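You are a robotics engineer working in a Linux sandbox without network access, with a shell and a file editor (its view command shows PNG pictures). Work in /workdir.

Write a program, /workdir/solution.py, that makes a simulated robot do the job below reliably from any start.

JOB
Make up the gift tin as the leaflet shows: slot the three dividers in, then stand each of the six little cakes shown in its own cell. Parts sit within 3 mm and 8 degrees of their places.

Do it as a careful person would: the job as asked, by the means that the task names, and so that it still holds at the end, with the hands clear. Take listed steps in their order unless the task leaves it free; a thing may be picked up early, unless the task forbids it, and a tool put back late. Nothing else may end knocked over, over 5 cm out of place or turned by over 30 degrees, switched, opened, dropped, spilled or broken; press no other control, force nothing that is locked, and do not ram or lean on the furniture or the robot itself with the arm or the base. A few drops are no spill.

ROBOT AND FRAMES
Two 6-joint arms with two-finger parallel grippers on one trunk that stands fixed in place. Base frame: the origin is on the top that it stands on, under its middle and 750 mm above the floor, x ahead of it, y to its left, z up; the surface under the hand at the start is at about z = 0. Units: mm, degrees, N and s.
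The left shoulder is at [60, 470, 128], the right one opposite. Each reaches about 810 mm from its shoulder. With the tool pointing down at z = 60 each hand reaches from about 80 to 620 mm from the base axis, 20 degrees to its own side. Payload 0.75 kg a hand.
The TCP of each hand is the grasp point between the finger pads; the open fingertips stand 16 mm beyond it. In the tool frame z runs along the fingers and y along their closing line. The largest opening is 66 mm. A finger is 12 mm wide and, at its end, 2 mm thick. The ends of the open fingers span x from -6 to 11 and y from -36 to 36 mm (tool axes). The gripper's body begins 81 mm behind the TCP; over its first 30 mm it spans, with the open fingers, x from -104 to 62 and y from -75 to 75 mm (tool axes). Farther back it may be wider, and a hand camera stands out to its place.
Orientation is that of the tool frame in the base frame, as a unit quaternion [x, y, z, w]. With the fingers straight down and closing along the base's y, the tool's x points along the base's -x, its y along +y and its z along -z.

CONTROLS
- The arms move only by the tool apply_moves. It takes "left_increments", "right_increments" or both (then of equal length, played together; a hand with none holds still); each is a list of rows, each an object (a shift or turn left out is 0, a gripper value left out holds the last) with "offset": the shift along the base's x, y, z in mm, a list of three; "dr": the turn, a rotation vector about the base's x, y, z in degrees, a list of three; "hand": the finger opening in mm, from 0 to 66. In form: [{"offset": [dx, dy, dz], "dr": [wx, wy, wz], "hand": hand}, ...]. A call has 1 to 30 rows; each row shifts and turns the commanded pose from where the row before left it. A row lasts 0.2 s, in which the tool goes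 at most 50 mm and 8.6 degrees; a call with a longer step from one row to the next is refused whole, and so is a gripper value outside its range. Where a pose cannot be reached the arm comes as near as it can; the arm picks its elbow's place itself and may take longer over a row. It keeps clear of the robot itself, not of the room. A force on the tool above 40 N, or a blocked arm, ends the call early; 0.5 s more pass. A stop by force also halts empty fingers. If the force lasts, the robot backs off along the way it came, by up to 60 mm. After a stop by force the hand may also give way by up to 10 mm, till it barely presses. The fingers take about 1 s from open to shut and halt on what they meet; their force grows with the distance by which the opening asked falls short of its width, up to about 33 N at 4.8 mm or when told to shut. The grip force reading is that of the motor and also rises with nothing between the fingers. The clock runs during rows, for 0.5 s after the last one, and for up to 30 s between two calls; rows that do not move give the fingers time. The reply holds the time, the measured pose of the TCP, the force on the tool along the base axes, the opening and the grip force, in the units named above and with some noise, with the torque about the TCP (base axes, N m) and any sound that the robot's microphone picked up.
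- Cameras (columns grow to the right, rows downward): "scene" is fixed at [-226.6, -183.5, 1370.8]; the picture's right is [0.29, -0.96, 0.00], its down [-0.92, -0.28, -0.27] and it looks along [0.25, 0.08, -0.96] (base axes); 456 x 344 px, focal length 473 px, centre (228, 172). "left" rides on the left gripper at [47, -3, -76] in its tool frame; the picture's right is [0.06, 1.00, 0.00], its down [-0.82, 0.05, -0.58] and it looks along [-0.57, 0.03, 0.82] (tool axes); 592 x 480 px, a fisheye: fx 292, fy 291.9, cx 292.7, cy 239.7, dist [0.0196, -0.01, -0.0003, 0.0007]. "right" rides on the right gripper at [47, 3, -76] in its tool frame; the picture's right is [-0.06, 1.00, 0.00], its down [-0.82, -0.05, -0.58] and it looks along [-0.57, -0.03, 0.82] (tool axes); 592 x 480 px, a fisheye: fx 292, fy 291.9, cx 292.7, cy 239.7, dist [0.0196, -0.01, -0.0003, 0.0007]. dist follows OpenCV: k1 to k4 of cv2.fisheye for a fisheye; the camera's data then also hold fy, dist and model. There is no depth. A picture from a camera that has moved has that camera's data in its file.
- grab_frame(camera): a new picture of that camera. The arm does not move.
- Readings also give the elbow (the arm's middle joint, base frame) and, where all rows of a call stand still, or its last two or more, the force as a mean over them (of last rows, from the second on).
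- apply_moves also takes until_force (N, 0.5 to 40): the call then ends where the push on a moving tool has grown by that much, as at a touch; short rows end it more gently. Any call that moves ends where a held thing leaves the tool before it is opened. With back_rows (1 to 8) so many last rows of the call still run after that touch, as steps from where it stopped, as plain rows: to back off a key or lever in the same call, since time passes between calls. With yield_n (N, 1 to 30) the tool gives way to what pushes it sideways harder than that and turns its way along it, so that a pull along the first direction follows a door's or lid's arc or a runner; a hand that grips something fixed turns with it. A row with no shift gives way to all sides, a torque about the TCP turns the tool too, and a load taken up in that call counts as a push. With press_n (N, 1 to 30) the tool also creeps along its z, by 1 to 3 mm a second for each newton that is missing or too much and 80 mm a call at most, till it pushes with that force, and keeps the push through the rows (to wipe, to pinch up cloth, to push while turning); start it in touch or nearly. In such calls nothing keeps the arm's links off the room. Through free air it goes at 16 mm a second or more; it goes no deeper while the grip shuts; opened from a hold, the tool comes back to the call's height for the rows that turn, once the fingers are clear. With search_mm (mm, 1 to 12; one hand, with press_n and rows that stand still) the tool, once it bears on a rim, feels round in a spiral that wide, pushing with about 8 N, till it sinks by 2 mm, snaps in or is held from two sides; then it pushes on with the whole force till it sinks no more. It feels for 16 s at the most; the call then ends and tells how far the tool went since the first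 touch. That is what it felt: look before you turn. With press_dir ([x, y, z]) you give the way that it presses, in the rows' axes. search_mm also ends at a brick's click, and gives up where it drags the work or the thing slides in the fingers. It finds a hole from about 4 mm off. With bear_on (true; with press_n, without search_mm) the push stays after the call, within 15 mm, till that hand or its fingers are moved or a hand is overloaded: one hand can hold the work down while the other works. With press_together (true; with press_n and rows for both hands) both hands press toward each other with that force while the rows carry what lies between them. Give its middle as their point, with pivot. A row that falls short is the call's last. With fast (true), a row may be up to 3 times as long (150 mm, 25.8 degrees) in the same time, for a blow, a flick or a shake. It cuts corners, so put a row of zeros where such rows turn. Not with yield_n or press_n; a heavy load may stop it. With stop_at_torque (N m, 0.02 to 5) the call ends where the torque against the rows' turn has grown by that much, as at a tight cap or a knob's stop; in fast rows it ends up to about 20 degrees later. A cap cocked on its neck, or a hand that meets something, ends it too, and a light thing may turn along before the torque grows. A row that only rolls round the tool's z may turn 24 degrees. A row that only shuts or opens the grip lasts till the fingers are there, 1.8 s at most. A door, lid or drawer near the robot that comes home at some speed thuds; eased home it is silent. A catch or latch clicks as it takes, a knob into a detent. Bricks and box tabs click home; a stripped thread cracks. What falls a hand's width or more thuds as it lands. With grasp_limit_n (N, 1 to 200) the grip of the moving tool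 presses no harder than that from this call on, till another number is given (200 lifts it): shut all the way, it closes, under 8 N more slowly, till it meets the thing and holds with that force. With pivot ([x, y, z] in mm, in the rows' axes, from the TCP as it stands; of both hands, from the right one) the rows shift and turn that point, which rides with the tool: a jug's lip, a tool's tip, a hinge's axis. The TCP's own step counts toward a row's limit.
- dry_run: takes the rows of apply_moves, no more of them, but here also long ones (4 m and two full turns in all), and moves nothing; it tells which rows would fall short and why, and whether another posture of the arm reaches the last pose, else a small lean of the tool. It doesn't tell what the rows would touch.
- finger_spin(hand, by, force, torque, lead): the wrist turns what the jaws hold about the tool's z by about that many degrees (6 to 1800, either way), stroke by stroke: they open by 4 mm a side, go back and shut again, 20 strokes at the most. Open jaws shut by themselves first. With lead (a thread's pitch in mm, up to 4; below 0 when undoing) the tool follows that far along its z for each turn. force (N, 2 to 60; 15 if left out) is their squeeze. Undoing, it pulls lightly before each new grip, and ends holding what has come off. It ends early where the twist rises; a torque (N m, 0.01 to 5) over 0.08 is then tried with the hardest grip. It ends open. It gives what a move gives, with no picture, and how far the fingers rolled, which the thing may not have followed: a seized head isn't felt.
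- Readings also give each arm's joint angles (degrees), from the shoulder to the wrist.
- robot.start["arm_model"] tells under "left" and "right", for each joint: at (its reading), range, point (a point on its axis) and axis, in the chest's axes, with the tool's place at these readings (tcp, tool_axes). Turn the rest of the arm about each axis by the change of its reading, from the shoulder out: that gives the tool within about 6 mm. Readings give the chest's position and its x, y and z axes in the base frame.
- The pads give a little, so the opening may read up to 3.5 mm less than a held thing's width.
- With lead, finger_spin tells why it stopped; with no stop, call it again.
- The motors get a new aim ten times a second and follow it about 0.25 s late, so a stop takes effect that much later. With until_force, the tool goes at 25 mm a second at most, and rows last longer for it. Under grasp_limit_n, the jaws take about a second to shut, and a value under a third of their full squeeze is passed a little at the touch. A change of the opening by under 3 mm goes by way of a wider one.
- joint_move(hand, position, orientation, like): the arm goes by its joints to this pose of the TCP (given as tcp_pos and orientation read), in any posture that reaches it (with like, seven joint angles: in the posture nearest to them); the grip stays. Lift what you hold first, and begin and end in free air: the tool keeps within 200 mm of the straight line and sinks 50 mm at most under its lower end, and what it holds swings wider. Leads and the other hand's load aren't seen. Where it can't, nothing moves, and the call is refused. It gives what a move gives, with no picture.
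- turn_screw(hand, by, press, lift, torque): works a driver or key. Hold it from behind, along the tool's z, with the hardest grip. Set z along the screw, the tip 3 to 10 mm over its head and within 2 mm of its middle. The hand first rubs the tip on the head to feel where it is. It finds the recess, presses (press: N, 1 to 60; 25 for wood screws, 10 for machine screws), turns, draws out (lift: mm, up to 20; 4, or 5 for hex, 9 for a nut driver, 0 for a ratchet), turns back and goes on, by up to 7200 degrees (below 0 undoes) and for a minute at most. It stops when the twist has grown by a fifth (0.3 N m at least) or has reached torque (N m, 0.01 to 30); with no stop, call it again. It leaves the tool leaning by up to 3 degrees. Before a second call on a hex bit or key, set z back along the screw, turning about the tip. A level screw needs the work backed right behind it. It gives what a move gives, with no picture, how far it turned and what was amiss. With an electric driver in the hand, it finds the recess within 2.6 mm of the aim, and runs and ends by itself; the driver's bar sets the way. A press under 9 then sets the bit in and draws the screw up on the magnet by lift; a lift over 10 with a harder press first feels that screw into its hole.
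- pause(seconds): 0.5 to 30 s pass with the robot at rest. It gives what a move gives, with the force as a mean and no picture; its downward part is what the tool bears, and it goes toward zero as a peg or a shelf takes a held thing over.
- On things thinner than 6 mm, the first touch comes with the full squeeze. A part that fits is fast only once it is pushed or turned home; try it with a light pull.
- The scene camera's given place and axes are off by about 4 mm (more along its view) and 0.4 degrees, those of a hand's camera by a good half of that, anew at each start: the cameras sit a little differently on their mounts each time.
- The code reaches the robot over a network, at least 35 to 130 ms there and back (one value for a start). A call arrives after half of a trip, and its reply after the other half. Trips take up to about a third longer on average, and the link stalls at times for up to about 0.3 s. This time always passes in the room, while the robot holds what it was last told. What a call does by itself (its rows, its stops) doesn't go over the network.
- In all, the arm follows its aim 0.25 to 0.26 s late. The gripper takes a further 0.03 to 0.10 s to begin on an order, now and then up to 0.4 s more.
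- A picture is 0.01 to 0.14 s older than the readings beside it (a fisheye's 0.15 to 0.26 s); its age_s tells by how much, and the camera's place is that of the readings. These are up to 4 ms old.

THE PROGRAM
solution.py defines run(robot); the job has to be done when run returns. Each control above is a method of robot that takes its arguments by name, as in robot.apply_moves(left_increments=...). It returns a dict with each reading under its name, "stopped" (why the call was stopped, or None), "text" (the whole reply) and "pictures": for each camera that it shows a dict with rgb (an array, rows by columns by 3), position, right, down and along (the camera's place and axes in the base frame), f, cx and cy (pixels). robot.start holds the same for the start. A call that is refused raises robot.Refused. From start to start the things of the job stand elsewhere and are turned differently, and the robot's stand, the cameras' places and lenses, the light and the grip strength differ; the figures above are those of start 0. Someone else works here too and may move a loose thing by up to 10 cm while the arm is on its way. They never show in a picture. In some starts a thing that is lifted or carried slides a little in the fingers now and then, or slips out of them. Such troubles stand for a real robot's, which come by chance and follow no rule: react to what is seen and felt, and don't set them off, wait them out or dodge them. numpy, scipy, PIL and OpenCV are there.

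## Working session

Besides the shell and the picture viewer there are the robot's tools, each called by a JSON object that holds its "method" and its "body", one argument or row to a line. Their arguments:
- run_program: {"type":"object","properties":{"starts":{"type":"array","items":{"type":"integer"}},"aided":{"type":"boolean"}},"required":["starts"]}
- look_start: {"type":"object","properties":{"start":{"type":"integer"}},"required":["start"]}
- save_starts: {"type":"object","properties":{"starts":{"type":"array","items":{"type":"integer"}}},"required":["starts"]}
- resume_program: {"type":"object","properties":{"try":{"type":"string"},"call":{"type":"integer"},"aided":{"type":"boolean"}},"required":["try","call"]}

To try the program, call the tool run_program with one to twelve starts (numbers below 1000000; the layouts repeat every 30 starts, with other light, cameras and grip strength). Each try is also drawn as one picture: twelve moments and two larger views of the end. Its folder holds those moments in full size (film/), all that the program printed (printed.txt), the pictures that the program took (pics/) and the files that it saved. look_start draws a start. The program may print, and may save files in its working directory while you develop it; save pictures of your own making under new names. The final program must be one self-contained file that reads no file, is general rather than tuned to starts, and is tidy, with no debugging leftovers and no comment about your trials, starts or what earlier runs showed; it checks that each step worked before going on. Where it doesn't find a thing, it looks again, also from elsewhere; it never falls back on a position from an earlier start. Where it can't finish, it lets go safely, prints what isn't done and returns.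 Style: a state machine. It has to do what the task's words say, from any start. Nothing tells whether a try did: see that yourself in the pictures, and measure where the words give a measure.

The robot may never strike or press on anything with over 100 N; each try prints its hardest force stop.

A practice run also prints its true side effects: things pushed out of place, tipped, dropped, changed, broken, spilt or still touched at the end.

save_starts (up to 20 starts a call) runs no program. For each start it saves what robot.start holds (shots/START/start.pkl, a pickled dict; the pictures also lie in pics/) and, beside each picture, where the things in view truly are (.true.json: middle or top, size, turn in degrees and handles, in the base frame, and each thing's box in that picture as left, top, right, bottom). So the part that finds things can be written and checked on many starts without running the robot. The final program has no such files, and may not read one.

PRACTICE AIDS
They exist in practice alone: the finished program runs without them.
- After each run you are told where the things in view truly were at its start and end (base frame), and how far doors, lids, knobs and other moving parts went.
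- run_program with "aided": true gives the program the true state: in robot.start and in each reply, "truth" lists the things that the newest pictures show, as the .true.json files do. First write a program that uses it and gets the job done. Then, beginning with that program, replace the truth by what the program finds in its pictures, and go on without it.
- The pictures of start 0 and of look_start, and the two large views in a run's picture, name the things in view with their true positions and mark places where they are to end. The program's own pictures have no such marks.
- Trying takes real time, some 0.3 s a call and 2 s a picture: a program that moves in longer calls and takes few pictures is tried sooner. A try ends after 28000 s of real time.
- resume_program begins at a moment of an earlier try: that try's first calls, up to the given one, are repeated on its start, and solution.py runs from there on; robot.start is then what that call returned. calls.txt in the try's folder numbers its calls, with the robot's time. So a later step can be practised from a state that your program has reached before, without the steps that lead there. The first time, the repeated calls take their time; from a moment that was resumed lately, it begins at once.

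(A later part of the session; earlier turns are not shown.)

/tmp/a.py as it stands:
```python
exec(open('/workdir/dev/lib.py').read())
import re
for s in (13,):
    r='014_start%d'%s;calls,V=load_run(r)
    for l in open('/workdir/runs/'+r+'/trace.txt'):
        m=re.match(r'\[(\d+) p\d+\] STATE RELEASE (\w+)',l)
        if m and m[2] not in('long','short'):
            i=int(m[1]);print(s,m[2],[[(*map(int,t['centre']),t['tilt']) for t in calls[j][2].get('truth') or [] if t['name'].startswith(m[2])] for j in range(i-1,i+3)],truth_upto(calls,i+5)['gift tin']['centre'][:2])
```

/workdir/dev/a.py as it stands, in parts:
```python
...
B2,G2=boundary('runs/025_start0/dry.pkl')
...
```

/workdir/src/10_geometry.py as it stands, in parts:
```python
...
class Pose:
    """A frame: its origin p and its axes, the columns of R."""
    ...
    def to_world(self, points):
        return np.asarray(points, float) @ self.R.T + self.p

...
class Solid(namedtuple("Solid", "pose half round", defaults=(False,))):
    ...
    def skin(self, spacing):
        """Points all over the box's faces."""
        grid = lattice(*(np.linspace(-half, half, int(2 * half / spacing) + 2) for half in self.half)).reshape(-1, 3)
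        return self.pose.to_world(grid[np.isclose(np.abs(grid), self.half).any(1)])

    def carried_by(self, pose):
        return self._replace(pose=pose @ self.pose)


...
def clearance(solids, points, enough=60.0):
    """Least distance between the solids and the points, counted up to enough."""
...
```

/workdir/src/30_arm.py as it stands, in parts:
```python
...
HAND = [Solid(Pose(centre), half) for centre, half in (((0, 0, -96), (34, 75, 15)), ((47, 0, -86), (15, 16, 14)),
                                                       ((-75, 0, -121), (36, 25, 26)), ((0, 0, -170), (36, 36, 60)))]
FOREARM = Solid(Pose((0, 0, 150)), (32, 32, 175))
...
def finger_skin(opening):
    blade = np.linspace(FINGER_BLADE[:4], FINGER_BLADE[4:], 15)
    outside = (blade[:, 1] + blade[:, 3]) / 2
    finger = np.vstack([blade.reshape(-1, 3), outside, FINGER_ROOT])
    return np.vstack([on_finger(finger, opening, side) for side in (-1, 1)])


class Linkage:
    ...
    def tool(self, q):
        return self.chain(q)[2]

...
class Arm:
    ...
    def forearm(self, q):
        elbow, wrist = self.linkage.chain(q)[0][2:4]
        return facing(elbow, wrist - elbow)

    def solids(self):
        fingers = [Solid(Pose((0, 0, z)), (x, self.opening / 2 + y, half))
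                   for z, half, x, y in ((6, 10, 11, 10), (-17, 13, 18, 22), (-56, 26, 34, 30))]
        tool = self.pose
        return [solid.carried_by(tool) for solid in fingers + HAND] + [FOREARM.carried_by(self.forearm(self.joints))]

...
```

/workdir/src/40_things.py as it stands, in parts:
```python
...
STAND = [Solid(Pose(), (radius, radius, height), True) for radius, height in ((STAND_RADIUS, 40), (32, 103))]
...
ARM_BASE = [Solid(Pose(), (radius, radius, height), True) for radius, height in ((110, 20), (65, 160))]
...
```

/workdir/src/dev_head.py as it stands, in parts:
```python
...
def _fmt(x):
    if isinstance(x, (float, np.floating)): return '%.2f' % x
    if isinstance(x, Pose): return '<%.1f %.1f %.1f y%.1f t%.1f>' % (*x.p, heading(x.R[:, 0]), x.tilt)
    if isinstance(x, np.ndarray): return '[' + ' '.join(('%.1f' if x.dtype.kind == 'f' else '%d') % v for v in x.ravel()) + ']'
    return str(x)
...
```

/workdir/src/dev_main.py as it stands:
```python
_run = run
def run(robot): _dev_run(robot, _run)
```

View /workdir/pics/m.png

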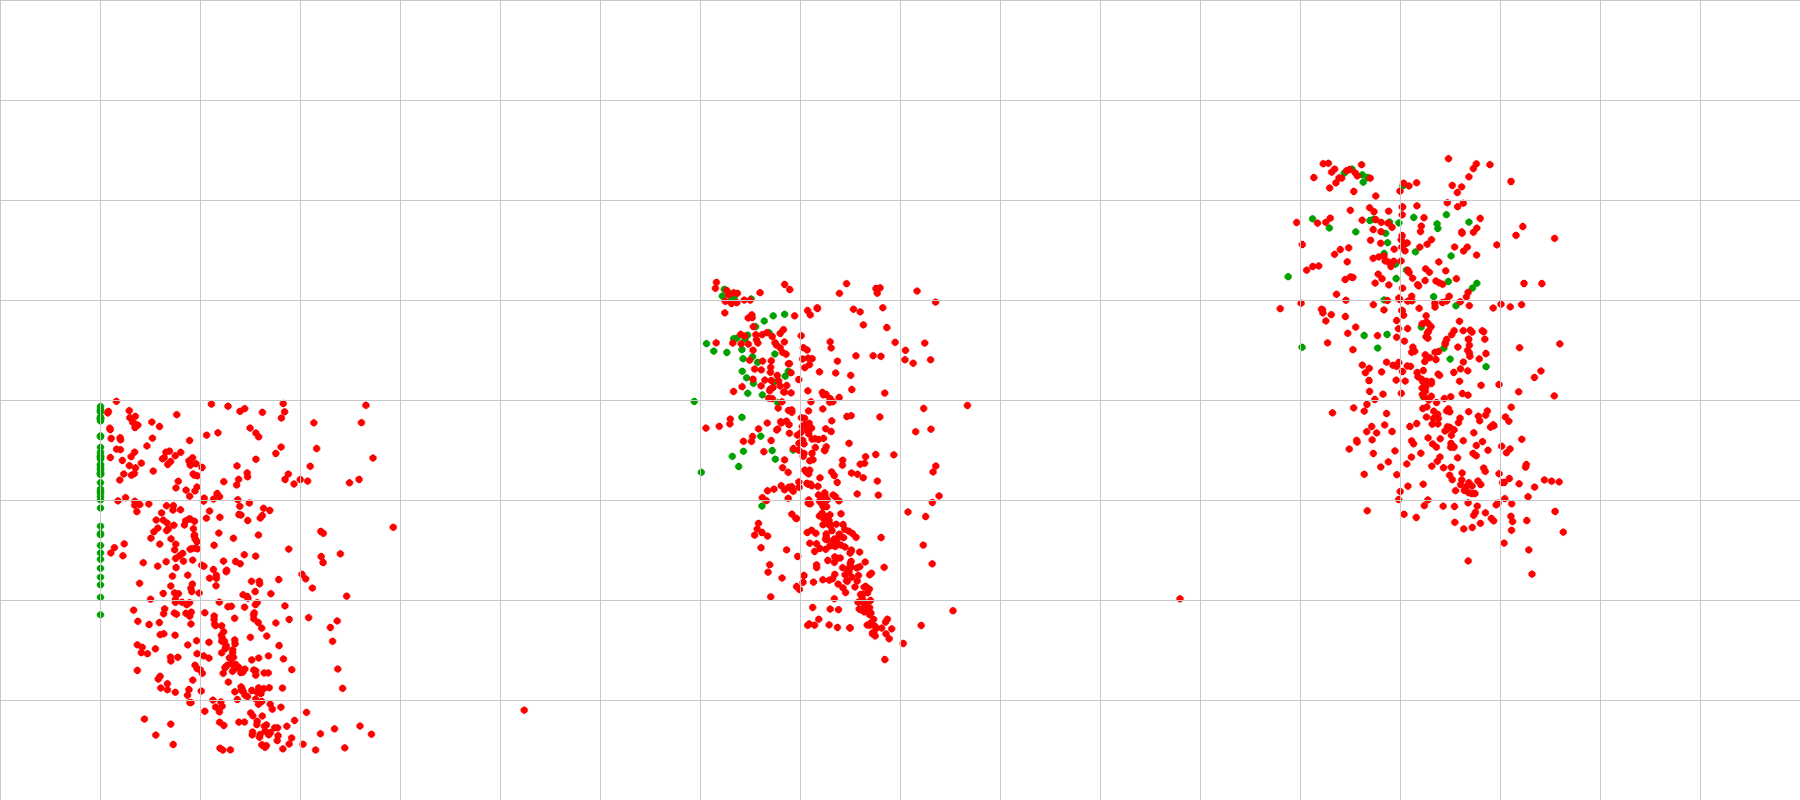

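```bash
cd /workdir && cat > dev/a2.py <<'E'
exec(open('/workdir/dev/a.py').read().split("im=np.full")[0])
from collections import defaultdict
parts=dict(finger=finger_skin(66),rail=HAND[0].skin(8),cam=HAND[1].skin(8),big=HAND[2].skin(8),wrist=HAND[3].skin(8))
def stats(B,solids):
    D=defaultdict(list)
    for a,q in B:
        t=a.linkage.tool(q);P={k:t.to_world(v) for k,v in parts.items()};P['fore']=a.forearm(q).to_world(FOREARM.skin(10))
        d,k,j=min((clearance([s],p,200),k,j) for k,p in P.items() for j,s in enumerate(solids(a)))
        D[k,j].append(d)
    for k in sorted(D): print(k,len(D[k]),_fmt(np.percentile(D[k],[0,10,50,90,100])))
stats(B,lambda a:STAND);print();stats(G,lambda a:STAND);print()
stats(B2,lambda a:[s.carried_by(Pose(a.linkage.shoulder*(1,1,0))) for s in ARM_BASE])
E
python dev/a2.py
```

```text
407 43
('big', 1) 1 [-6.8 -6.8 -6.8 -6.8 -6.8]
('big', 3) 68 [-12.7 -9.9 -6.1 -0.8 2.6]
('cam', 1) 3 [-8.2 -8.0 -7.5 -5.9 -5.5]
('cam', 3) 31 [-14.8 -11.6 -6.9 -4.6 -3.3]
('finger', 0) 29 [0.3 4.2 5.5 8.2 140.9]
('finger', 1) 45 [-6.2 -2.8 -1.1 3.0 4.3]
('finger', 2) 22 [-4.6 -1.9 1.6 4.4 8.8]
('finger', 3) 37 [-8.7 -7.2 -3.1 -1.4 1.8]
('fore', 3) 3 [-18.1 -16.3 -9.0 -7.0 -6.5]
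('rail', 1) 15 [-15.2 -12.2 -2.6 4.3 5.7]
('rail', 3) 144 [-21.1 -16.0 -6.1 -0.5 2.3]
('wrist', 3) 9 [-21.5 -21.1 -19.3 -9.5 -9.4]

('big', 3) 11 [-5.4 -4.5 2.8 12.8 15.8]
('cam', 3) 5 [-16.7 -15.1 1.1 9.0 12.8]
('finger', 1) 4 [5.4 5.8 8.9 13.4 14.4]
('finger', 2) 1 [7.0 7.0 7.0 7.0 7.0]
('finger', 3) 20 [-6.4 -2.3 3.3 15.2 17.8]
('rail', 3) 2 [-10.0 -9.8 -9.0 -8.2 -8.0]

('big', 0) 1 [46.7 46.7 46.7 46.7 46.7]
('big', 1) 16 [-22.8 -15.3 -0.2 32.2 35.7]
('cam', 1) 14 [-4.9 -2.0 15.5 29.0 34.5]
('finger', 0) 19 [3.1 16.6 26.5 36.5 43.1]
('finger', 1) 38 [-11.2 -7.2 20.5 41.2 47.9]
('rail', 0) 2 [32.3 33.2 36.9 40.6 41.5]
('rail', 1) 28 [-4.0 4.1 17.2 28.3 30.4]
('wrist', 1) 5 [2.8 6.3 15.2 19.6 19.8]
```

```bash
cd /workdir && sh dev/build.sh && wc -l src/* && cat dev/build.sh && cat src/10_geometry.py src/30_arm.py
```

```text
  167 src/10_geometry.py
  297 src/20_vision.py
  318 src/30_arm.py
   86 src/40_things.py
  284 src/45_parts.py
  186 src/50_scene.py
  166 src/60_moves.py
  371 src/70_job.py
   68 src/dev_head.py
    2 src/dev_main.py
   34 src/exp1.py
   12 src/exp2.py
   29 src/exp3.py
   31 src/exp4.py
 2051 total
cd /workdir; cat src/[1-9]*.py src/dev_head.py src/dev_main.py > solution.py; python -c "import solution"
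"""Make up the gift tin: slot the three dividers in, then stand the six cakes in their cells.

The arms' readings are off by millimetres and degrees, so all fine work is done by sight.
Each picture of a hand's camera is matched to the edges of the board and the tin; that tells
where the hand truly is and teaches the arm its own errors. The job itself is a state machine.
Units are mm and degrees throughout.
"""
import functools
import itertools
import math
from collections import Counter, namedtuple
from enum import Enum, auto

import cv2
import numpy as np
from scipy import linalg, ndimage
from scipy.spatial.transform import Rotation

# ---------------------------------------------------------------- geometry

X, Y, Z = np.eye(3)


def first(pair):
    return pair[0]


def cheapest(options, further):
    """Of (cost, option) pairs, the one that costs least with further(option) added, or (inf, None)."""
    best = math.inf, None
    for cost, option in sorted(options, key=first):
        if cost >= best[0]:
            break
        best = min(best, (cost + further(option), option), key=first)
    return best


def turn(vector):
    """Rotation matrix of a rotation vector."""
    return cv2.Rodrigues(np.radians(np.asarray(vector, float)))[0]


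def turn_vector(matrix):
    return Rotation.from_matrix(matrix).as_rotvec(degrees=True)


def unit(vectors):
    return vectors / (np.linalg.norm(vectors, axis=-1, keepdims=True) + 1e-12)


def angle_between(a, b):
    return np.degrees(np.arccos(np.clip(unit(a) @ unit(b), -1, 1)))


def heading(vector):
    return np.degrees(np.arctan2(vector[1], vector[0]))


def wrap(angle, period=360):
    return (angle + period / 2) % period - period / 2


def ramp(values, zero_at, one_at):
    return np.clip((values - zero_at) / (one_at - zero_at), 0, 1)


class Pose:
    """A frame: its origin p and its axes, the columns of R."""

    def __init__(self, p=(0, 0, 0), R=np.eye(3)):
        self.p = np.array(p, float)
        self.R = R

    def __matmul__(self, other):
        return Pose(self.p + self.R @ other.p, self.R @ other.R)

    def inverse(self):
        return Pose(-self.p @ self.R, self.R.T)

    def to_world(self, points):
        return np.asarray(points, float) @ self.R.T + self.p

    def to_local(self, points):
        return (np.asarray(points, float) - self.p) @ self.R

    def shifted(self, shift):
        return Pose(self.p + shift, self.R)

    def nudged(self, step):
        """Shifted by step[:3] and turned about its origin by step[3:6]."""
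        return Pose(self.p + step[:3], turn(step[3:6]) @ self.R)

    def moved(self, step):
        """The same, along and about its own axes."""
        return self @ Pose().nudged(step)

    def spun(self, angle):
        return self @ Pose(R=turn(Z * angle))

    def slid(self, step):
        """Moved in the level plane by (x, y, yaw)."""
        return Pose(self.p + (step[0], step[1], 0), turn(Z * step[2]) @ self.R)

    def step_from(self, other):
        return np.r_[self.p - other.p, turn_vector(self.R @ other.R.T)]

    @property
    def tilt(self):
        return angle_between(self.R[:, 2], Z)


def facing(place, direction):
    """The frame at place whose z has this direction and whose y is level."""
    return Pose(place, turn(Z * heading(direction)) @ turn(Y * angle_between(direction, Z)))


def pointing_down(place, yaw=0.0, lean=0.0):
    """Tool pose with the fingers down; a positive lean makes its camera look more steeply."""
    return Pose(place, turn(Z * yaw) @ turn(Y * (180 + lean)))


class Solid(namedtuple("Solid", "pose half round", defaults=(False,))):
    """A box, or a cylinder about its z."""

    def distance(self, points):
        local = np.abs(self.pose.to_local(points))
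        if self.round:
            local[..., 0], local[..., 1] = np.hypot(local[..., 0], local[..., 1]), 0
        beyond = local - self.half
        return np.linalg.norm(np.maximum(beyond, 0), axis=-1) + np.minimum(beyond.max(-1), 0)

    def hides(self, eye, points):
        start = self.pose.to_local(eye)
        way = self.pose.to_local(points) - start + 1e-9
        if self.round:  # as a box that faces the eye
            start, way = (vectors @ turn(Z * heading(start)) for vectors in (start, way))
        low, high = (-np.array(self.half) - start) / way, (self.half - start) / way
        enter, leave = np.minimum(low, high).max(-1), np.maximum(low, high).min(-1)
        return (enter < leave) & (enter > 0) & (enter < 1)

    def skin(self, spacing):
        """Points all over the box's faces."""
        grid = lattice(*(np.linspace(-half, half, int(2 * half / spacing) + 2) for half in self.half)).reshape(-1, 3)
        return self.pose.to_world(grid[np.isclose(np.abs(grid), self.half).any(1)])

    def carried_by(self, pose):
        return self._replace(pose=pose @ self.pose)


def lattice(*axes):
    return np.stack(np.meshgrid(*axes, indexing="ij"), -1)


def hidden(solids, eye, points):
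    return sum((solid.hides(eye, points) for solid in solids), np.zeros(points.shape[:-1])) > 0


def clearance(solids, points, enough=60.0):
    """Least distance between the solids and the points, counted up to enough."""
    middle = points.mean(0)
    radius = np.linalg.norm(points - middle, axis=1).max()
    for solid in solids:
        if math.dist(middle, solid.pose.p) - math.hypot(*solid.half) - radius < enough:
            enough = min(enough, solid.distance(points).min())
    return enough


# ---------------------------------------------------------------- the arms

OPEN = 66.0
STILL = {"offset": [0, 0, 0]}
TIP = np.array([3.1, 0.0, 16.0])  # middle between the fingertips, tool frame

# Corners of one finger in the tool frame; y counts from the face of its tip.
FINGER_BLADE = np.array([(8, 0, 16), (8, 2, 16), (-1.8, 0, 16), (-1.8, 2, 16),
                         (20, 6, -42), (20, 27, -42), (-23, 6, -42), (-23, 27, -42)])
FINGER_ROOT = np.array([(x, y, z) for x, z in ((28, -40), (34, -52), (-23, -42), (-31, -68), (10, -80))
                        for y in (6, 29)])
FINGER_LINES = [((8.7, 3.5, 12.4), (14.82, 16.82, -18.2), (1, 0.5, 1)),
                ((6, -0.1, 16), (0, -0.1, 16), (0, -1, 0)),
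                ((-3.46, 0.33, 11.4), (-17.73, 4.32, -27.7), (0, -1, 0))]

# Finger rail, small camera, large camera and wrist.
HAND = [Solid(Pose(centre), half) for centre, half in (((0, 0, -96), (34, 75, 15)), ((47, 0, -86), (15, 16, 14)),
                                                       ((-75, 0, -121), (36, 25, 26)), ((0, 0, -170), (36, 36, 60)))]
FOREARM = Solid(Pose((0, 0, 150)), (32, 32, 175))
HAND_SKIN, FOREARM_SKIN = np.vstack([solid.skin(18) for solid in HAND]), FOREARM.skin(35)


class Trouble(Exception):
    """A step did not work."""


class TinMoved(Trouble):
    pass


def on_finger(points, opening, side):
    return (np.asarray(points, float) + Y * opening / 2) * (1, side, 1)


def finger_skin(opening):
    blade = np.linspace(FINGER_BLADE[:4], FINGER_BLADE[4:], 15)
    outside = (blade[:, 1] + blade[:, 3]) / 2
    finger = np.vstack([blade.reshape(-1, 3), outside, FINGER_ROOT])
    return np.vstack([on_finger(finger, opening, side) for side in (-1, 1)])


class Linkage:
    """Kinematics of one arm: waist, shoulder, elbow, forearm roll, wrist bend, wrist roll."""

    def __init__(self, model, chest):
        points = np.array(model["point"], float)
        self.sense = np.sign(model["axis"][0][2])
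        self.shoulder = points[1] + chest
        upper_arm = points[3] - points[1]
        self.upper = np.linalg.norm(upper_arm)
        self.fore = np.linalg.norm(points[5] - points[3])
        self.hand = np.linalg.norm(model["tcp"] - points[5])
        outward = turn(Z * self.sense * model["at"][0])[:, 0]
        self.kink = np.degrees(np.arctan2(upper_arm @ outward, upper_arm[2])) - model["at"][1]
        self.limits = np.delete(np.array(model["range"], float), 2, 0) + (6, -6)
        self.limits[2, 0] = self.kink + 17  # short of a stretched elbow
        self.limits[4, 0] = 14  # short of a straight wrist

    def chain(self, q):
        """Points on the six joints, their axes, and the tool's pose."""
        waist = turn(Z * self.sense * q[0])
        elbow = self.shoulder + waist @ turn(Y * (q[1] + self.kink))[:, 2] * self.upper
        forearm = waist @ turn(Y * (q[1] + q[2])) @ turn(Z * self.sense * q[3])
        wrist = elbow + forearm[:, 2] * self.fore
        tool = forearm @ turn(Y * q[4]) @ turn(Z * self.sense * q[5])
        points = np.array([self.shoulder, self.shoulder, elbow, wrist, wrist, wrist])
        axes = np.array([self.sense * Z, waist[:, 1], waist[:, 1], self.sense * forearm[:, 2], forearm[:, 1],
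                         self.sense * tool[:, 2]])
        return points, axes, Pose(wrist + tool[:, 2] * self.hand, tool)

    def tool(self, q):
        return self.chain(q)[2]

    def jacobian(self, q):
        points, axes, tool = self.chain(q)
        return np.c_[np.radians(np.cross(axes, tool.p - points)), axes].T

    def droop(self, q):
        """How far the hand's weight pulls each joint off its command."""
        points, axes, tool = self.chain(q)
        levers = (axes * np.cross(tool.to_world((-10, 0, -125)) - points, Z)).sum(1)
        return levers * (0, 0.0024, 0.0012, 0.01, 0.011, 0)

    def joints(self, pose):
        wrist = pose.p - self.hand * pose.R[:, 2] - self.shoulder
        span = np.linalg.norm(wrist)

        def corner(near, far):
            return np.degrees(np.arccos(np.clip((near ** 2 + span ** 2 - far ** 2) / (2 * near * span), -1, 1)))

        shoulder = angle_between(wrist, Z) - corner(self.upper, self.fore) - self.kink
        forearm = angle_between(wrist, Z) + corner(self.fore, self.upper)
        rest = (turn(Z * heading(wrist)) @ turn(Y * forearm)).T @ pose.R
        return np.array([self.sense * heading(wrist), shoulder, forearm - shoulder, self.sense * heading(rest[:, 2]),
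                         angle_between(rest[:, 2], Z), self.sense * heading((-rest[2, 0], rest[2, 1]))])

    def margin(self, q):
        """Degrees left to the nearest joint limit."""
        return min((q - self.limits[:, 0]).min(), (self.limits[:, 1] - q).min())


class Calibration:
    """Gaussian process over the joint angles for the true tool pose less the one that is read."""

    JOINT_OFFSET = np.array([1.5, 1.2, 1.5, 3.5, 3.5, 5.0]) ** 2
    JOINT_WAVE = 0.35 ** 2
    CONSTANT = np.array([7, 7, 1, 0.15, 0.15, 0.6]) ** 2
    REGIONAL = np.array([1.2, 1.2, 1.0, 0.2, 0.2, 0.2]) ** 2
    LOCAL = np.array([0.35, 0.35, 0.3, 0.08, 0.08, 0.08]) ** 2

    def __init__(self, linkage):
        self.linkage = linkage
        self.joints, self.jacobians = np.zeros((0, 6)), np.zeros((0, 6, 6))
        self.information, self.pulls = [], []
        self.weights, self.precision = np.zeros(0), np.zeros((0, 0))

    def kernel(self, q, jacobian, others, jacobians):
        apart = (others - q) ** 2
        by_joint = self.JOINT_OFFSET + self.JOINT_WAVE * np.exp(-apart / (2 * 45 ** 2))
        distance = apart @ np.array([1, 1, 0.4, 0.2, 0.2, 0.05])[:, None]
        direct = (self.CONSTANT + self.REGIONAL * np.exp(-distance / (2 * 20 ** 2))
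                  + self.LOCAL * np.exp(-np.sqrt(distance) / 2))
        blocks = (jacobian * by_joint[:, None]) @ jacobians.transpose(0, 2, 1) + direct[:, None] * np.eye(6)
        return blocks.transpose(1, 0, 2).reshape(6, -1)

    def error(self, q):
        return self.kernel(q, self.linkage.jacobian(q), self.joints, self.jacobians) @ self.weights

    def doubt(self, q):
        jacobian = self.linkage.jacobian(q)
        shared = self.kernel(q, jacobian, self.joints, self.jacobians)
        return (self.kernel(q, jacobian, q[None], jacobian[None]) - shared @ self.precision @ shared.T
                + np.diag(self.LOCAL))

    def learn(self, q, information, pull):
        self.joints = np.r_[self.joints, [q]]
        self.jacobians = np.r_[self.jacobians, [self.linkage.jacobian(q)]]
        self.information.append(information)
        self.pulls.append(pull)
        gram = np.vstack([self.kernel(*seen, self.joints, self.jacobians) for seen in zip(self.joints, self.jacobians)])
        gram += np.diag(np.tile(self.LOCAL / 6, len(self.joints)))
        information = linalg.block_diag(*self.information)
        solved = np.linalg.solve(np.eye(len(gram)) + information @ gram, np.c_[np.concatenate(self.pulls), information])
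        self.weights, self.precision = solved[:, 0], solved[:, 1:]


class Lag:
    """Kalman filter for how far each joint rests behind its command: an offset, plus or minus friction."""

    FRICTION = np.array([0.33, 0.63, 0.46, 0.11, 0.09, 0.28])

    def __init__(self):
        self.state = np.r_[np.zeros(6), self.FRICTION]
        self.covariance = spread(*np.ones(6), *self.FRICTION / 8)

    def expected(self, direction):
        return self.state[:6] + self.state[6:] * direction

    def learn(self, travel, lag, jacobian):
        drift = 0.015 + 0.015 * np.abs(travel).max()
        self.covariance += spread(*np.full(6, drift), *self.FRICTION * drift / 40)
        moved, strain = np.abs(travel) > 0.13, lag - self.state[:6]
        stuck = ~moved & (np.abs(strain) > self.state[6:] - 0.05)
        direction, telling = np.sign(np.where(moved, travel, strain)), moved | stuck
        rows = np.c_[np.eye(6), np.diag(direction)][telling]
        inverse = np.linalg.inv(jacobian)[telling]
        noise = 0.24 ** 2 * inverse @ inverse.T + 0.06 ** 2 * np.eye(len(rows))
        gain = self.covariance @ rows.T @ np.linalg.inv(rows @ self.covariance @ rows.T + noise)
        self.state += gain @ ((lag + 0.05 * stuck * direction)[telling] - rows @ self.state)
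        self.state[6:] = np.clip(self.state[6:], 0.6 * self.FRICTION, 1.5 * self.FRICTION)
        self.covariance -= gain @ rows @ self.covariance


class Arm:
    """One arm with its gripper and camera. Poses are true ones, not readings."""

    def __init__(self, robot, side, readings):
        self.robot, self.side, self.readings = robot, side, readings
        self.linkage = Linkage(robot.start["arm_model"][side], np.array(robot.start["chest position"]))
        self.calibration = Calibration(self.linkage)
        self.home = pointing_down(self.linkage.shoulder * (1, 0.93, 0) + (230, 0, 180))
        self.mount = self.reading.inverse() @ camera_pose(robot.start["pictures"][side])
        self.gain = None
        self.last_view = None
        self.held = self.grip = None  # the part in the fingers, and the tool's pose in that part's frame
        self.restart()

    def restart(self):
        self.lag = Lag()
        self.command = self.linkage.tool(self.joints + self.linkage.droop(self.joints))

    @property
    def joints(self):
        """The joint readings, sharpened by the less coarsely rounded reading of the tool."""
        q = np.delete(self.readings[self.side + "_joint angles"], 2)
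        tool = Pose(self.readings[self.side + "_tcp_pos"],
                    Rotation.from_quat(self.readings[self.side + "_orientation"]).as_matrix())
        jacobian = self.linkage.jacobian(q)
        miss = tool.step_from(self.linkage.tool(q))
        return q + np.linalg.solve(jacobian.T @ jacobian + 2 * np.eye(6), jacobian.T @ miss)

    @property
    def reading(self):
        return self.linkage.tool(self.joints)

    @property
    def opening(self):
        return max(self.readings[self.side + "_gripper_width"], 0)

    @property
    def pose(self):
        return self.pose_at(self.joints)

    @property
    def load(self):
        """The pose of the held part."""
        return self.pose @ self.grip.inverse()

    def pose_at(self, q):
        return self.linkage.tool(q).nudged(self.calibration.error(q))

    def solve(self, pose):
        """Joint readings at which the tool truly has this pose."""
        q = self.linkage.joints(pose)
        for _ in range(2):
            q = self.linkage.joints(pose.nudged(-self.calibration.error(q)))
        return q

    def forearm(self, q):
        elbow, wrist = self.linkage.chain(q)[0][2:4]
        return facing(elbow, wrist - elbow)

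    def solids(self):
        fingers = [Solid(Pose((0, 0, z)), (x, self.opening / 2 + y, half))
                   for z, half, x, y in ((6, 10, 11, 10), (-17, 13, 18, 22), (-56, 26, 34, 30))]
        tool = self.pose
        return [solid.carried_by(tool) for solid in fingers + HAND] + [FOREARM.carried_by(self.forearm(self.joints))]

    def send(self, rows, **options):
        reply = self.robot.apply_moves(**{self.side + "_increments": rows}, **options)
        self.readings.update(reply)
        if reply["stopped"] or "out of reach" in reply["text"]:
            self.restart()
            raise Trouble(f"the {self.side} arm stopped: {reply['stopped'] or 'it can go no farther'}")

    def rows_to(self, q, direction):
        """Rows that command each joint ahead of a posture by its lag when it goes in this direction."""
        target = self.linkage.tool(q + self.linkage.droop(q) + self.lag.expected(direction))
        step, self.command = target.step_from(self.command), target
        count = int(max(np.linalg.norm(step[:3]) / 48, np.linalg.norm(step[3:]) / 8.4)) + 1
        return [{"offset": (step[:3] / count).tolist(), "dr": (step[3:] / count).tolist()}] * count

    def follow(self, path, touching=False):
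        """Go through joint postures, one a row. At the end the joints are eased, or they would creep on."""
        path = np.array([self.joints, *path])
        rows, direction = [], np.zeros(6)
        for k, q in enumerate(path[1:], 1):
            travel = path[min(k + 2, len(path) - 1)] - path[max(k - 3, 0)]
            direction = np.where(np.abs(travel) > 0.04, np.sign(travel), direction)
            rows += self.rows_to(q, direction)
        pulled_to = self.linkage.joints(self.command)
        rows += [STILL, STILL] + self.rows_to(path[-1], 0)
        for start in range(0, len(rows), 30):
            self.send(rows[start:start + 30])
        if not touching:
            q = self.joints
            travel = np.ptp(path, axis=0) * direction if len(path) > 5 else q - path[0]
            self.lag.learn(travel, pulled_to - self.linkage.droop(q) - q, self.linkage.jacobian(q))

    def line(self, goal, pace=10.0, touching=False):
        """Straight move at so many mm a row."""
        start = self.pose
        step = goal.step_from(start)
        count = int(max(np.linalg.norm(step[:3]), 3 * np.linalg.norm(step[3:])) / pace) + 1
        path = [self.solve(start.nudged(step * (k + 1) / count)) for k in range(count)]
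        if min(map(self.linkage.margin, path)) < min(-5, self.linkage.margin(self.joints) - 1):
            raise Trouble(f"out of the {self.side} arm's reach")
        self.follow(path, touching)

    def settle(self, goal, tolerance=0.8, pace=10.0):
        """Go to a pose, and again as long as the sticking joints leave the tool beside it."""
        for _ in range(8):
            self.line(goal, pace)
            if np.linalg.norm(goal.step_from(self.pose) * (1, 1, 0.5, 0.5, 0.5, 1)) < tolerance:
                return
            tolerance *= 1.1

    def set_fingers(self, opening, force=200):
        self.send([{"hand": float(min(opening, OPEN))}, STILL], grasp_limit_n=force)

    def photograph(self):
        view = View(self.robot.grab_frame(camera=self.side)["pictures"][self.side], self.gain)
        view.camera = self.pose @ self.mount
        self.last_view = view
        return view

    def mask_gripper(self, view):
        rows, columns = np.indices(view.usable.shape)
        view.usable[np.hypot(columns - view.centre[0], rows - view.centre[1]) > 1.02 * view.focal[0]] = 0
        view.usable[-40:] = 0
        for part, side in itertools.product((FINGER_BLADE, FINGER_ROOT), (-1, 1)):
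            corners = view.pixels(self.mount.to_local(on_finger(part, self.opening, side)))
            outline = cv2.convexHull(corners.round().astype(np.int32))
            cv2.fillConvexPoly(view.usable, outline, 0)
            cv2.polylines(view.usable, [outline], True, 0, 7)

    def find_mount(self, view):
        """Learn from the fingers' outline how the camera sits on the gripper."""
        lines = [(on_finger(start, self.opening, side), on_finger(end, self.opening, side), on_finger(out, 0, side))
                 for start, end, out in FINGER_LINES for side in (-1, 1)]
        edges = [straight_edges(lines, finger_edge, 1.5)]
        match = match_edges([Sighting(view, lambda eye: edges, lambda x: self.mount.nudged(x).inverse())],
                            spread(2, 2, 3, 0.15, 0.15, 0.15), (20, 10, 5, 3))
        if match.share > 0.6:
            self.mount = self.mount.nudged(match.x)
        return match.share > 0.6
```

```bash
cd /workdir && cat src/40_things.py src/60_moves.py
```

```text
# ---------------------------------------------------------------- the things

BOARD_HALF, BOARD_TOP = (130.0, 320.0), 8.0
TIN_RIM_HALF, TIN_FOOT_HALF, TIN_INNER_HALF = (62.1, 91.6), (60.8, 90.3), (58.9, 88.4)
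TIN_FLOOR, TIN_RIM = 13.0, 36.0  # heights over the table
CELL = 59.0


def rectangle(half, height, test, spacing, facing=1, **options):
    a, b = half
    lines = [((side * a, 4 - b, height), (side * a, b - 4, height), facing * side * X) for side in (-1, 1)]
    lines += [((4 - a, side * b, height), (a - 4, side * b, height), facing * side * Y) for side in (-1, 1)]
    return straight_edges(lines, test, spacing, **options)


def faces(edge, eye):
    """How squarely the eye sees the wall at each point of a level edge; below 0 it is behind it."""
    sight = eye - edge.points
    return (sight * edge.outward).sum(1) / np.maximum(sight[:, 2], 1)


BOARD_EDGES = (rectangle(np.subtract(BOARD_HALF, 0.5), BOARD_TOP, board_top_edge, 8),
               rectangle(np.add(BOARD_HALF, 0.4), 0, board_foot_edge, 8))
TIN_EDGES = (rectangle(TIN_RIM_HALF, TIN_RIM - 0.15, tin_outer_edge, 3, gap=2),
             rectangle(TIN_FOOT_HALF, BOARD_TOP, tin_outer_edge, 3),
             rectangle(TIN_INNER_HALF, TIN_RIM, tin_inner_edge, 3, -1, gap=2),
             rectangle(TIN_INNER_HALF, TIN_FLOOR, tin_inner_edge, 3, -1))


def board_outline(eye):
    top, foot = BOARD_EDGES
    return [top.where(faces(top, eye) < 0), foot.where(faces(foot, eye) > 0)]


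def tin_outline(eye):
    """A wall seen at a grazing angle mirrors what lies beside it, and then only its rim shows."""
    def off_guides(edge):
        x, y = np.abs(edge.points[:, :2].T)
        return (x > 8) & (np.abs(y - CELL / 2) > 8)

    rim, foot, lip, floor = TIN_EDGES
    return [rim.where(faces(rim, eye) < 0.12), foot.where(faces(foot, eye) > 0.3),
            lip.where((faces(lip, eye) < 0.25) & off_guides(lip)),
            floor.where((faces(floor, eye) > 0.25) & off_guides(floor))]


def ring(radius, height, count=24):
    angles = np.linspace(0, 2 * np.pi, count, endpoint=False)
    return np.c_[radius * np.cos(angles), radius * np.sin(angles), np.full(count, height)]


def stand_outline(eye):
    """The two upright sides of the round foot of the camera's stand."""
    aside = np.degrees(np.arccos(min(STAND_RADIUS / math.hypot(*eye[:2]), 1)))
    sides = [turn(Z * (heading(eye) + angle))[:, 0] for angle in (-aside, aside)]
    return [straight_edges([(side * STAND_RADIUS + Z * 8, side * STAND_RADIUS + Z * 36, side) for side in sides], stand_edge, 2)]


STAND_RADIUS = 50.0
STAND = [Solid(Pose(), (radius, radius, height), True) for radius, height in ((STAND_RADIUS, 40), (32, 103))]
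STAND.append(Solid(Pose(), (36, 36, 58)))
STAND.append(Solid(Pose((-105, 0, 390), turn(Y * -20)), (22, 22, 320), True))
ARM_BASE = [Solid(Pose(), (radius, radius, height), True) for radius, height in ((110, 20), (65, 160))]
# The table, a shelf above it, and walls that may stand right beside the arms' bases.
ROOM = ([Solid(Pose(Z * z), (1500, 1500, 100)) for z in (-100, 660)]
        + [Solid(Pose(Y * y), (1500, 100, 1500)) for y in (-690, 690)])
BOARD = Solid(Pose(), (*BOARD_HALF, BOARD_TOP))
TIN_BASE = Solid(Pose(), (*TIN_FOOT_HALF, TIN_FLOOR - 1))
TIN_WALLS = ([Solid(Pose(X * x), (1.8, TIN_RIM_HALF[1], TIN_RIM)) for x in (-60.7, 60.7)]
             + [Solid(Pose(Y * y), (TIN_RIM_HALF[0], 1.8, TIN_RIM)) for y in (-90.2, 90.2)]
             + [Solid(Pose((x, y, 0)), (3, 5, TIN_RIM)) for x in (-56, 56) for y in (-CELL / 2, CELL / 2)]
             + [Solid(Pose(Y * y), (5, 3, TIN_RIM)) for y in (-85.5, 85.5)])

# Places in the tin, in the leaflet's order: the long divider, the short ones, the far row, the near row.
LONG_SLOT = Pose(Z * 25, turn(Z * 90))
SHORT_SLOTS = [Pose((0, y, 25)) for y in (-CELL / 2, CELL / 2)]
CELLS = [Pose((x, y, 28)) for x in (CELL / 2, -CELL / 2) for y in (CELL, 0, -CELL)]

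SHEET = Pose(Z * 6.3, turn(Y * -60))  # the leaflet's face, from the middle of its foot: x up the sheet, y to the left
SHEET_HALF = 210.0
SHEET_EDGES = straight_edges([(Y * -SHEET_HALF, Y * SHEET_HALF, -X)]
                             + [(side * SHEET_HALF, side * SHEET_HALF + X * 120, side) for side in (-Y, Y)], paper_edge, 4)
PANEL, PANEL_SCALE = SHEET @ Pose((64.2, -126, 0)), 0.75  # its picture of the tin from above
LEAFLET = [Solid(SHEET @ Pose((145, 0, -50.5)), (155, 225, 50)), Solid(Pose(X * 290), (100, 1500, 1000))]


# ---------------------------------------------------------------- planning moves

# grip is the tool's pose in the part's frame. The part goes from source to goal, which is in the tin's frame if in_tin.
Plan = namedtuple("Plan", "arm grip opening source goal in_tin")

HOVER = 32.0  # how far back along the fingers the hand stops before and after a grip


def hovering(tool, distance=HOVER):
    return tool @ Pose(-Z * distance)


class Planner:
    """Chooses routes, viewpoints and grips that keep the arms clear of the scene."""

    def __init__(self, scene):
        self.scene = scene

    @staticmethod
    def room(arm, q, opening, solids):
        """The least gap around the hand, less an allowance for its less well known parts."""
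        tool, tips = arm.pose_at(q), finger_skin(opening)
        if arm.held:
            tips = np.vstack([tips, arm.grip.to_local(arm.held.points)])
        return min(clearance(solids, tool.to_world(tips)), clearance(solids, tool.to_world(HAND_SKIN)) - 4,
                   clearance(solids, arm.forearm(q).to_world(FOREARM_SKIN)) - 15)

    def obstacles(self, arm):
        return self.scene.solids(arm.held) + self.scene.other(arm).solids()

    def route(self, arm, goal):
        """Postures that lead to a tool pose, with more room the farther they are from its ends; None if there are none."""
        solids, here = self.obstacles(arm), arm.pose
        start, end = arm.joints, arm.solve(goal)
        ends = [(pose.p, self.room(arm, q, arm.opening, solids)) for pose, q in ((here, start), (goal, end))]

        def raised(pose, height, inward):
            shift = Z * max(height - pose.p[2], 0) + unit(arm.linkage.shoulder - pose.p) * (inward, inward, 0)
            return np.clip(arm.solve(pose.shifted(shift)), *arm.linkage.limits.T)

        def drawn_in(q):
            return np.r_[q[0], -6, 95, 0, 80, q[5]]

        def between(a, b):
            length = math.dist(arm.linkage.tool(a).p, arm.linkage.tool(b).p)
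            return list(np.linspace(a, b, int(max(length / 28, np.abs(b - a).max() / 7)) + 2)[1:])

        def free(q, wanted):
            needed = min(wanted, *(room + 0.2 * math.dist(place, arm.pose_at(q).p) for place, room in ends))
            return self.room(arm, q, arm.opening, solids) > needed - 2

        inside = [drawn_in(start), drawn_in(end)]
        ways = (0, []), (90, []), (170, []), (90, inside), (170, inside), (120, [arm.solve(arm.home)])
        for wanted, (height, detour), inward in itertools.product((20, 10), ways, (0, 70, 140)):
            corners = [start, raised(here, height, inward), *detour, raised(goal, height, inward), end]
            path = sum((between(a, b) for a, b in zip(corners, corners[1:]) if b is end or np.abs(b - a).max() > 0.1), [])
            if all(free(q, wanted) for q in path):
                return path
        return None

    def travel(self, arm, goal):
        path = self.route(arm, goal)
        if path is None:
            raise Trouble(f"no free way for the {arm.side} arm")
        arm.follow(path)

    def park(self, arm):
        if np.linalg.norm(arm.home.step_from(arm.pose)) > 30:
            self.travel(arm, arm.home)

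    def aim(self, arm, points, distance, dislike, but=None):
        """Bring a hand's camera to where it sees the points; dislike rates the direction from them to it."""
        middle = points.mean(0)
        solids = self.obstacles(arm)
        screens = self.scene.screens(but) + self.scene.other(arm).solids()
        here, options = arm.joints, []
        for yaw, lean, off_axis, farther in itertools.product(range(0, 360, 15), (25, 10, -5, -20, -35, -50), (8, 22), (1, 1.3)):
            axes = pointing_down(middle, yaw, lean).R
            back = -axes @ turn(Y * -off_axis)[:, 2]
            tool = Pose(middle + back * distance * farther - axes @ arm.mount.p, axes)
            q = arm.linkage.joints(tool)
            if arm.linkage.margin(q) > 4:
                framed = arm.last_view.shows(arm.last_view.pixels((tool @ arm.mount).to_local(points)))
                options.append((dislike(back) + 10 * (1 - framed.mean()) + 2 * farther + np.abs(q - here).max() / 200, tool))

        @functools.cache
        def hindrance(tool):
            if self.room(arm, arm.solve(tool), arm.opening, solids) < 25:
                return math.inf
            return 10 * hidden(screens, (tool @ arm.mount).p, points).mean()

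        for _ in range(6):
            cost, tool = cheapest(options, hindrance)
            path = tool and self.route(arm, tool)
            trace(' aim', arm.side, middle, float(cost), tool, bool(path))
            if path:
                arm.follow(path)
                return True
            options = [option for option in options if tool and math.dist(option[1].p, tool.p) > 50]
        return False

    def choose(self, part, goals):
        """The easiest Plan that takes the part to one of goals(arm, grip): (cost, pose, in_tin) each."""
        solids, known = self.scene.solids(part), {}

        def strain(arm, tool, opening):
            key = arm.side, opening, *np.round(tool.p / 2), *np.round(30 * tool.R.ravel())
            if key not in known:
                postures = [arm.solve(pose) for pose in (tool, hovering(tool), tool.shifted(Z * 40))]
                margin = min(map(arm.linkage.margin, postures))
                room = min(self.room(arm, q, opening, solids) for q in postures) if margin > 0 else 0
                roll = np.abs(postures[0][[3, 5]]).sum()
                known[key] = 8 / room + 2 * ramp(margin, 15, 0) + roll / 200 if room > 0.5 else math.inf
            return known[key]

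        best = math.inf, None
        for (awkward, grip), arm in itertools.product(sorted(part.grips(), key=first), self.scene.arms):
            if awkward < best[0]:
                taking, opening = cheapest([(0.7 * k, part.width + gape) for k, gape in enumerate(part.handling.gapes)],
                                           lambda opening: strain(arm, part.pose @ grip, opening))
                if awkward + taking < best[0]:
                    putting, goal = cheapest(goals(arm, grip), lambda goal: strain(
                        arm, (self.scene.tin if goal[1] else Pose()) @ goal[0] @ grip, part.width + part.handling.release))
                    if awkward + taking + putting < best[0]:
                        best = awkward + taking + putting, Plan(arm, grip, opening, part.pose, *goal)
        trace(' choose', part.name, float(best[0]), len(known))
        return best[1]

    def into(self, part, place):
        return self.choose(part, lambda arm, grip: [(0, (place.spun(angle), True)) for angle in part.spins])

    def free_spots(self, cake):
        """A few roomy spots on the board or the table, well off the board's edge, each with its cost."""
        scene, spots = self.scene, []
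        things = scene.screens(cake) + list(scene.clips.values())
        for x, y in itertools.product(range(-260, 101, 20), range(-300, 301, 20)):
            inside = min(BOARD_HALF[0] - abs(x), BOARD_HALF[1] - abs(y))
            spot = scene.board.to_world((x, y, BOARD_TOP * (inside > 0)))
            room = clearance(things, spot[None] + Z * CAKE_MIDDLE, 80)
            way, onward = math.dist(spot, cake.pose.p), math.dist(spot, scene.tin.p)
            beside_tin = TIN_BASE.carried_by(scene.tin).distance(spot) > 0
            if abs(inside) >= 30 and room > 38 and beside_tin and spot[0] > 30 and (way > 60 or cake.pose.tilt > 5):
                spots.append((100 / room + 0.5 * (inside < 0) + (way + 2 * onward) / 500, spot))
        chosen = []
        for cost, spot in sorted(spots, key=first):
            if all(math.dist(spot, other) > 70 for _, other in chosen):
                chosen.append((cost, spot))
        return chosen[:5]

    def aside(self, cake):
        """A plan that stands a cake on a free spot, or else lays it there with its top toward the arm."""
        spots = self.free_spots(cake)

        def goals(arm, grip):
            for lean in cake.LEANS:
                level = Pose(R=pointing_down((0, 0, 0), 0, lean).R @ grip.R.T)
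                if level.tilt < 22 or abs(level.tilt - cake.pose.tilt) < 8:
                    height = -level.to_world(cake.points)[:, 2].min()
                    for (cost, spot), yaw in itertools.product(spots, range(0, 360, 30)):
                        goal = Pose(spot + Z * height, turn(Z * yaw) @ level.R)
                        askew = abs(wrap(heading(goal.R[:, 2]) - heading(arm.linkage.shoulder - spot)))
                        yield cost + (level.tilt / 6 if level.tilt < 22 else 14 + askew / 20), (goal, False)

        return self.choose(cake, goals)
```

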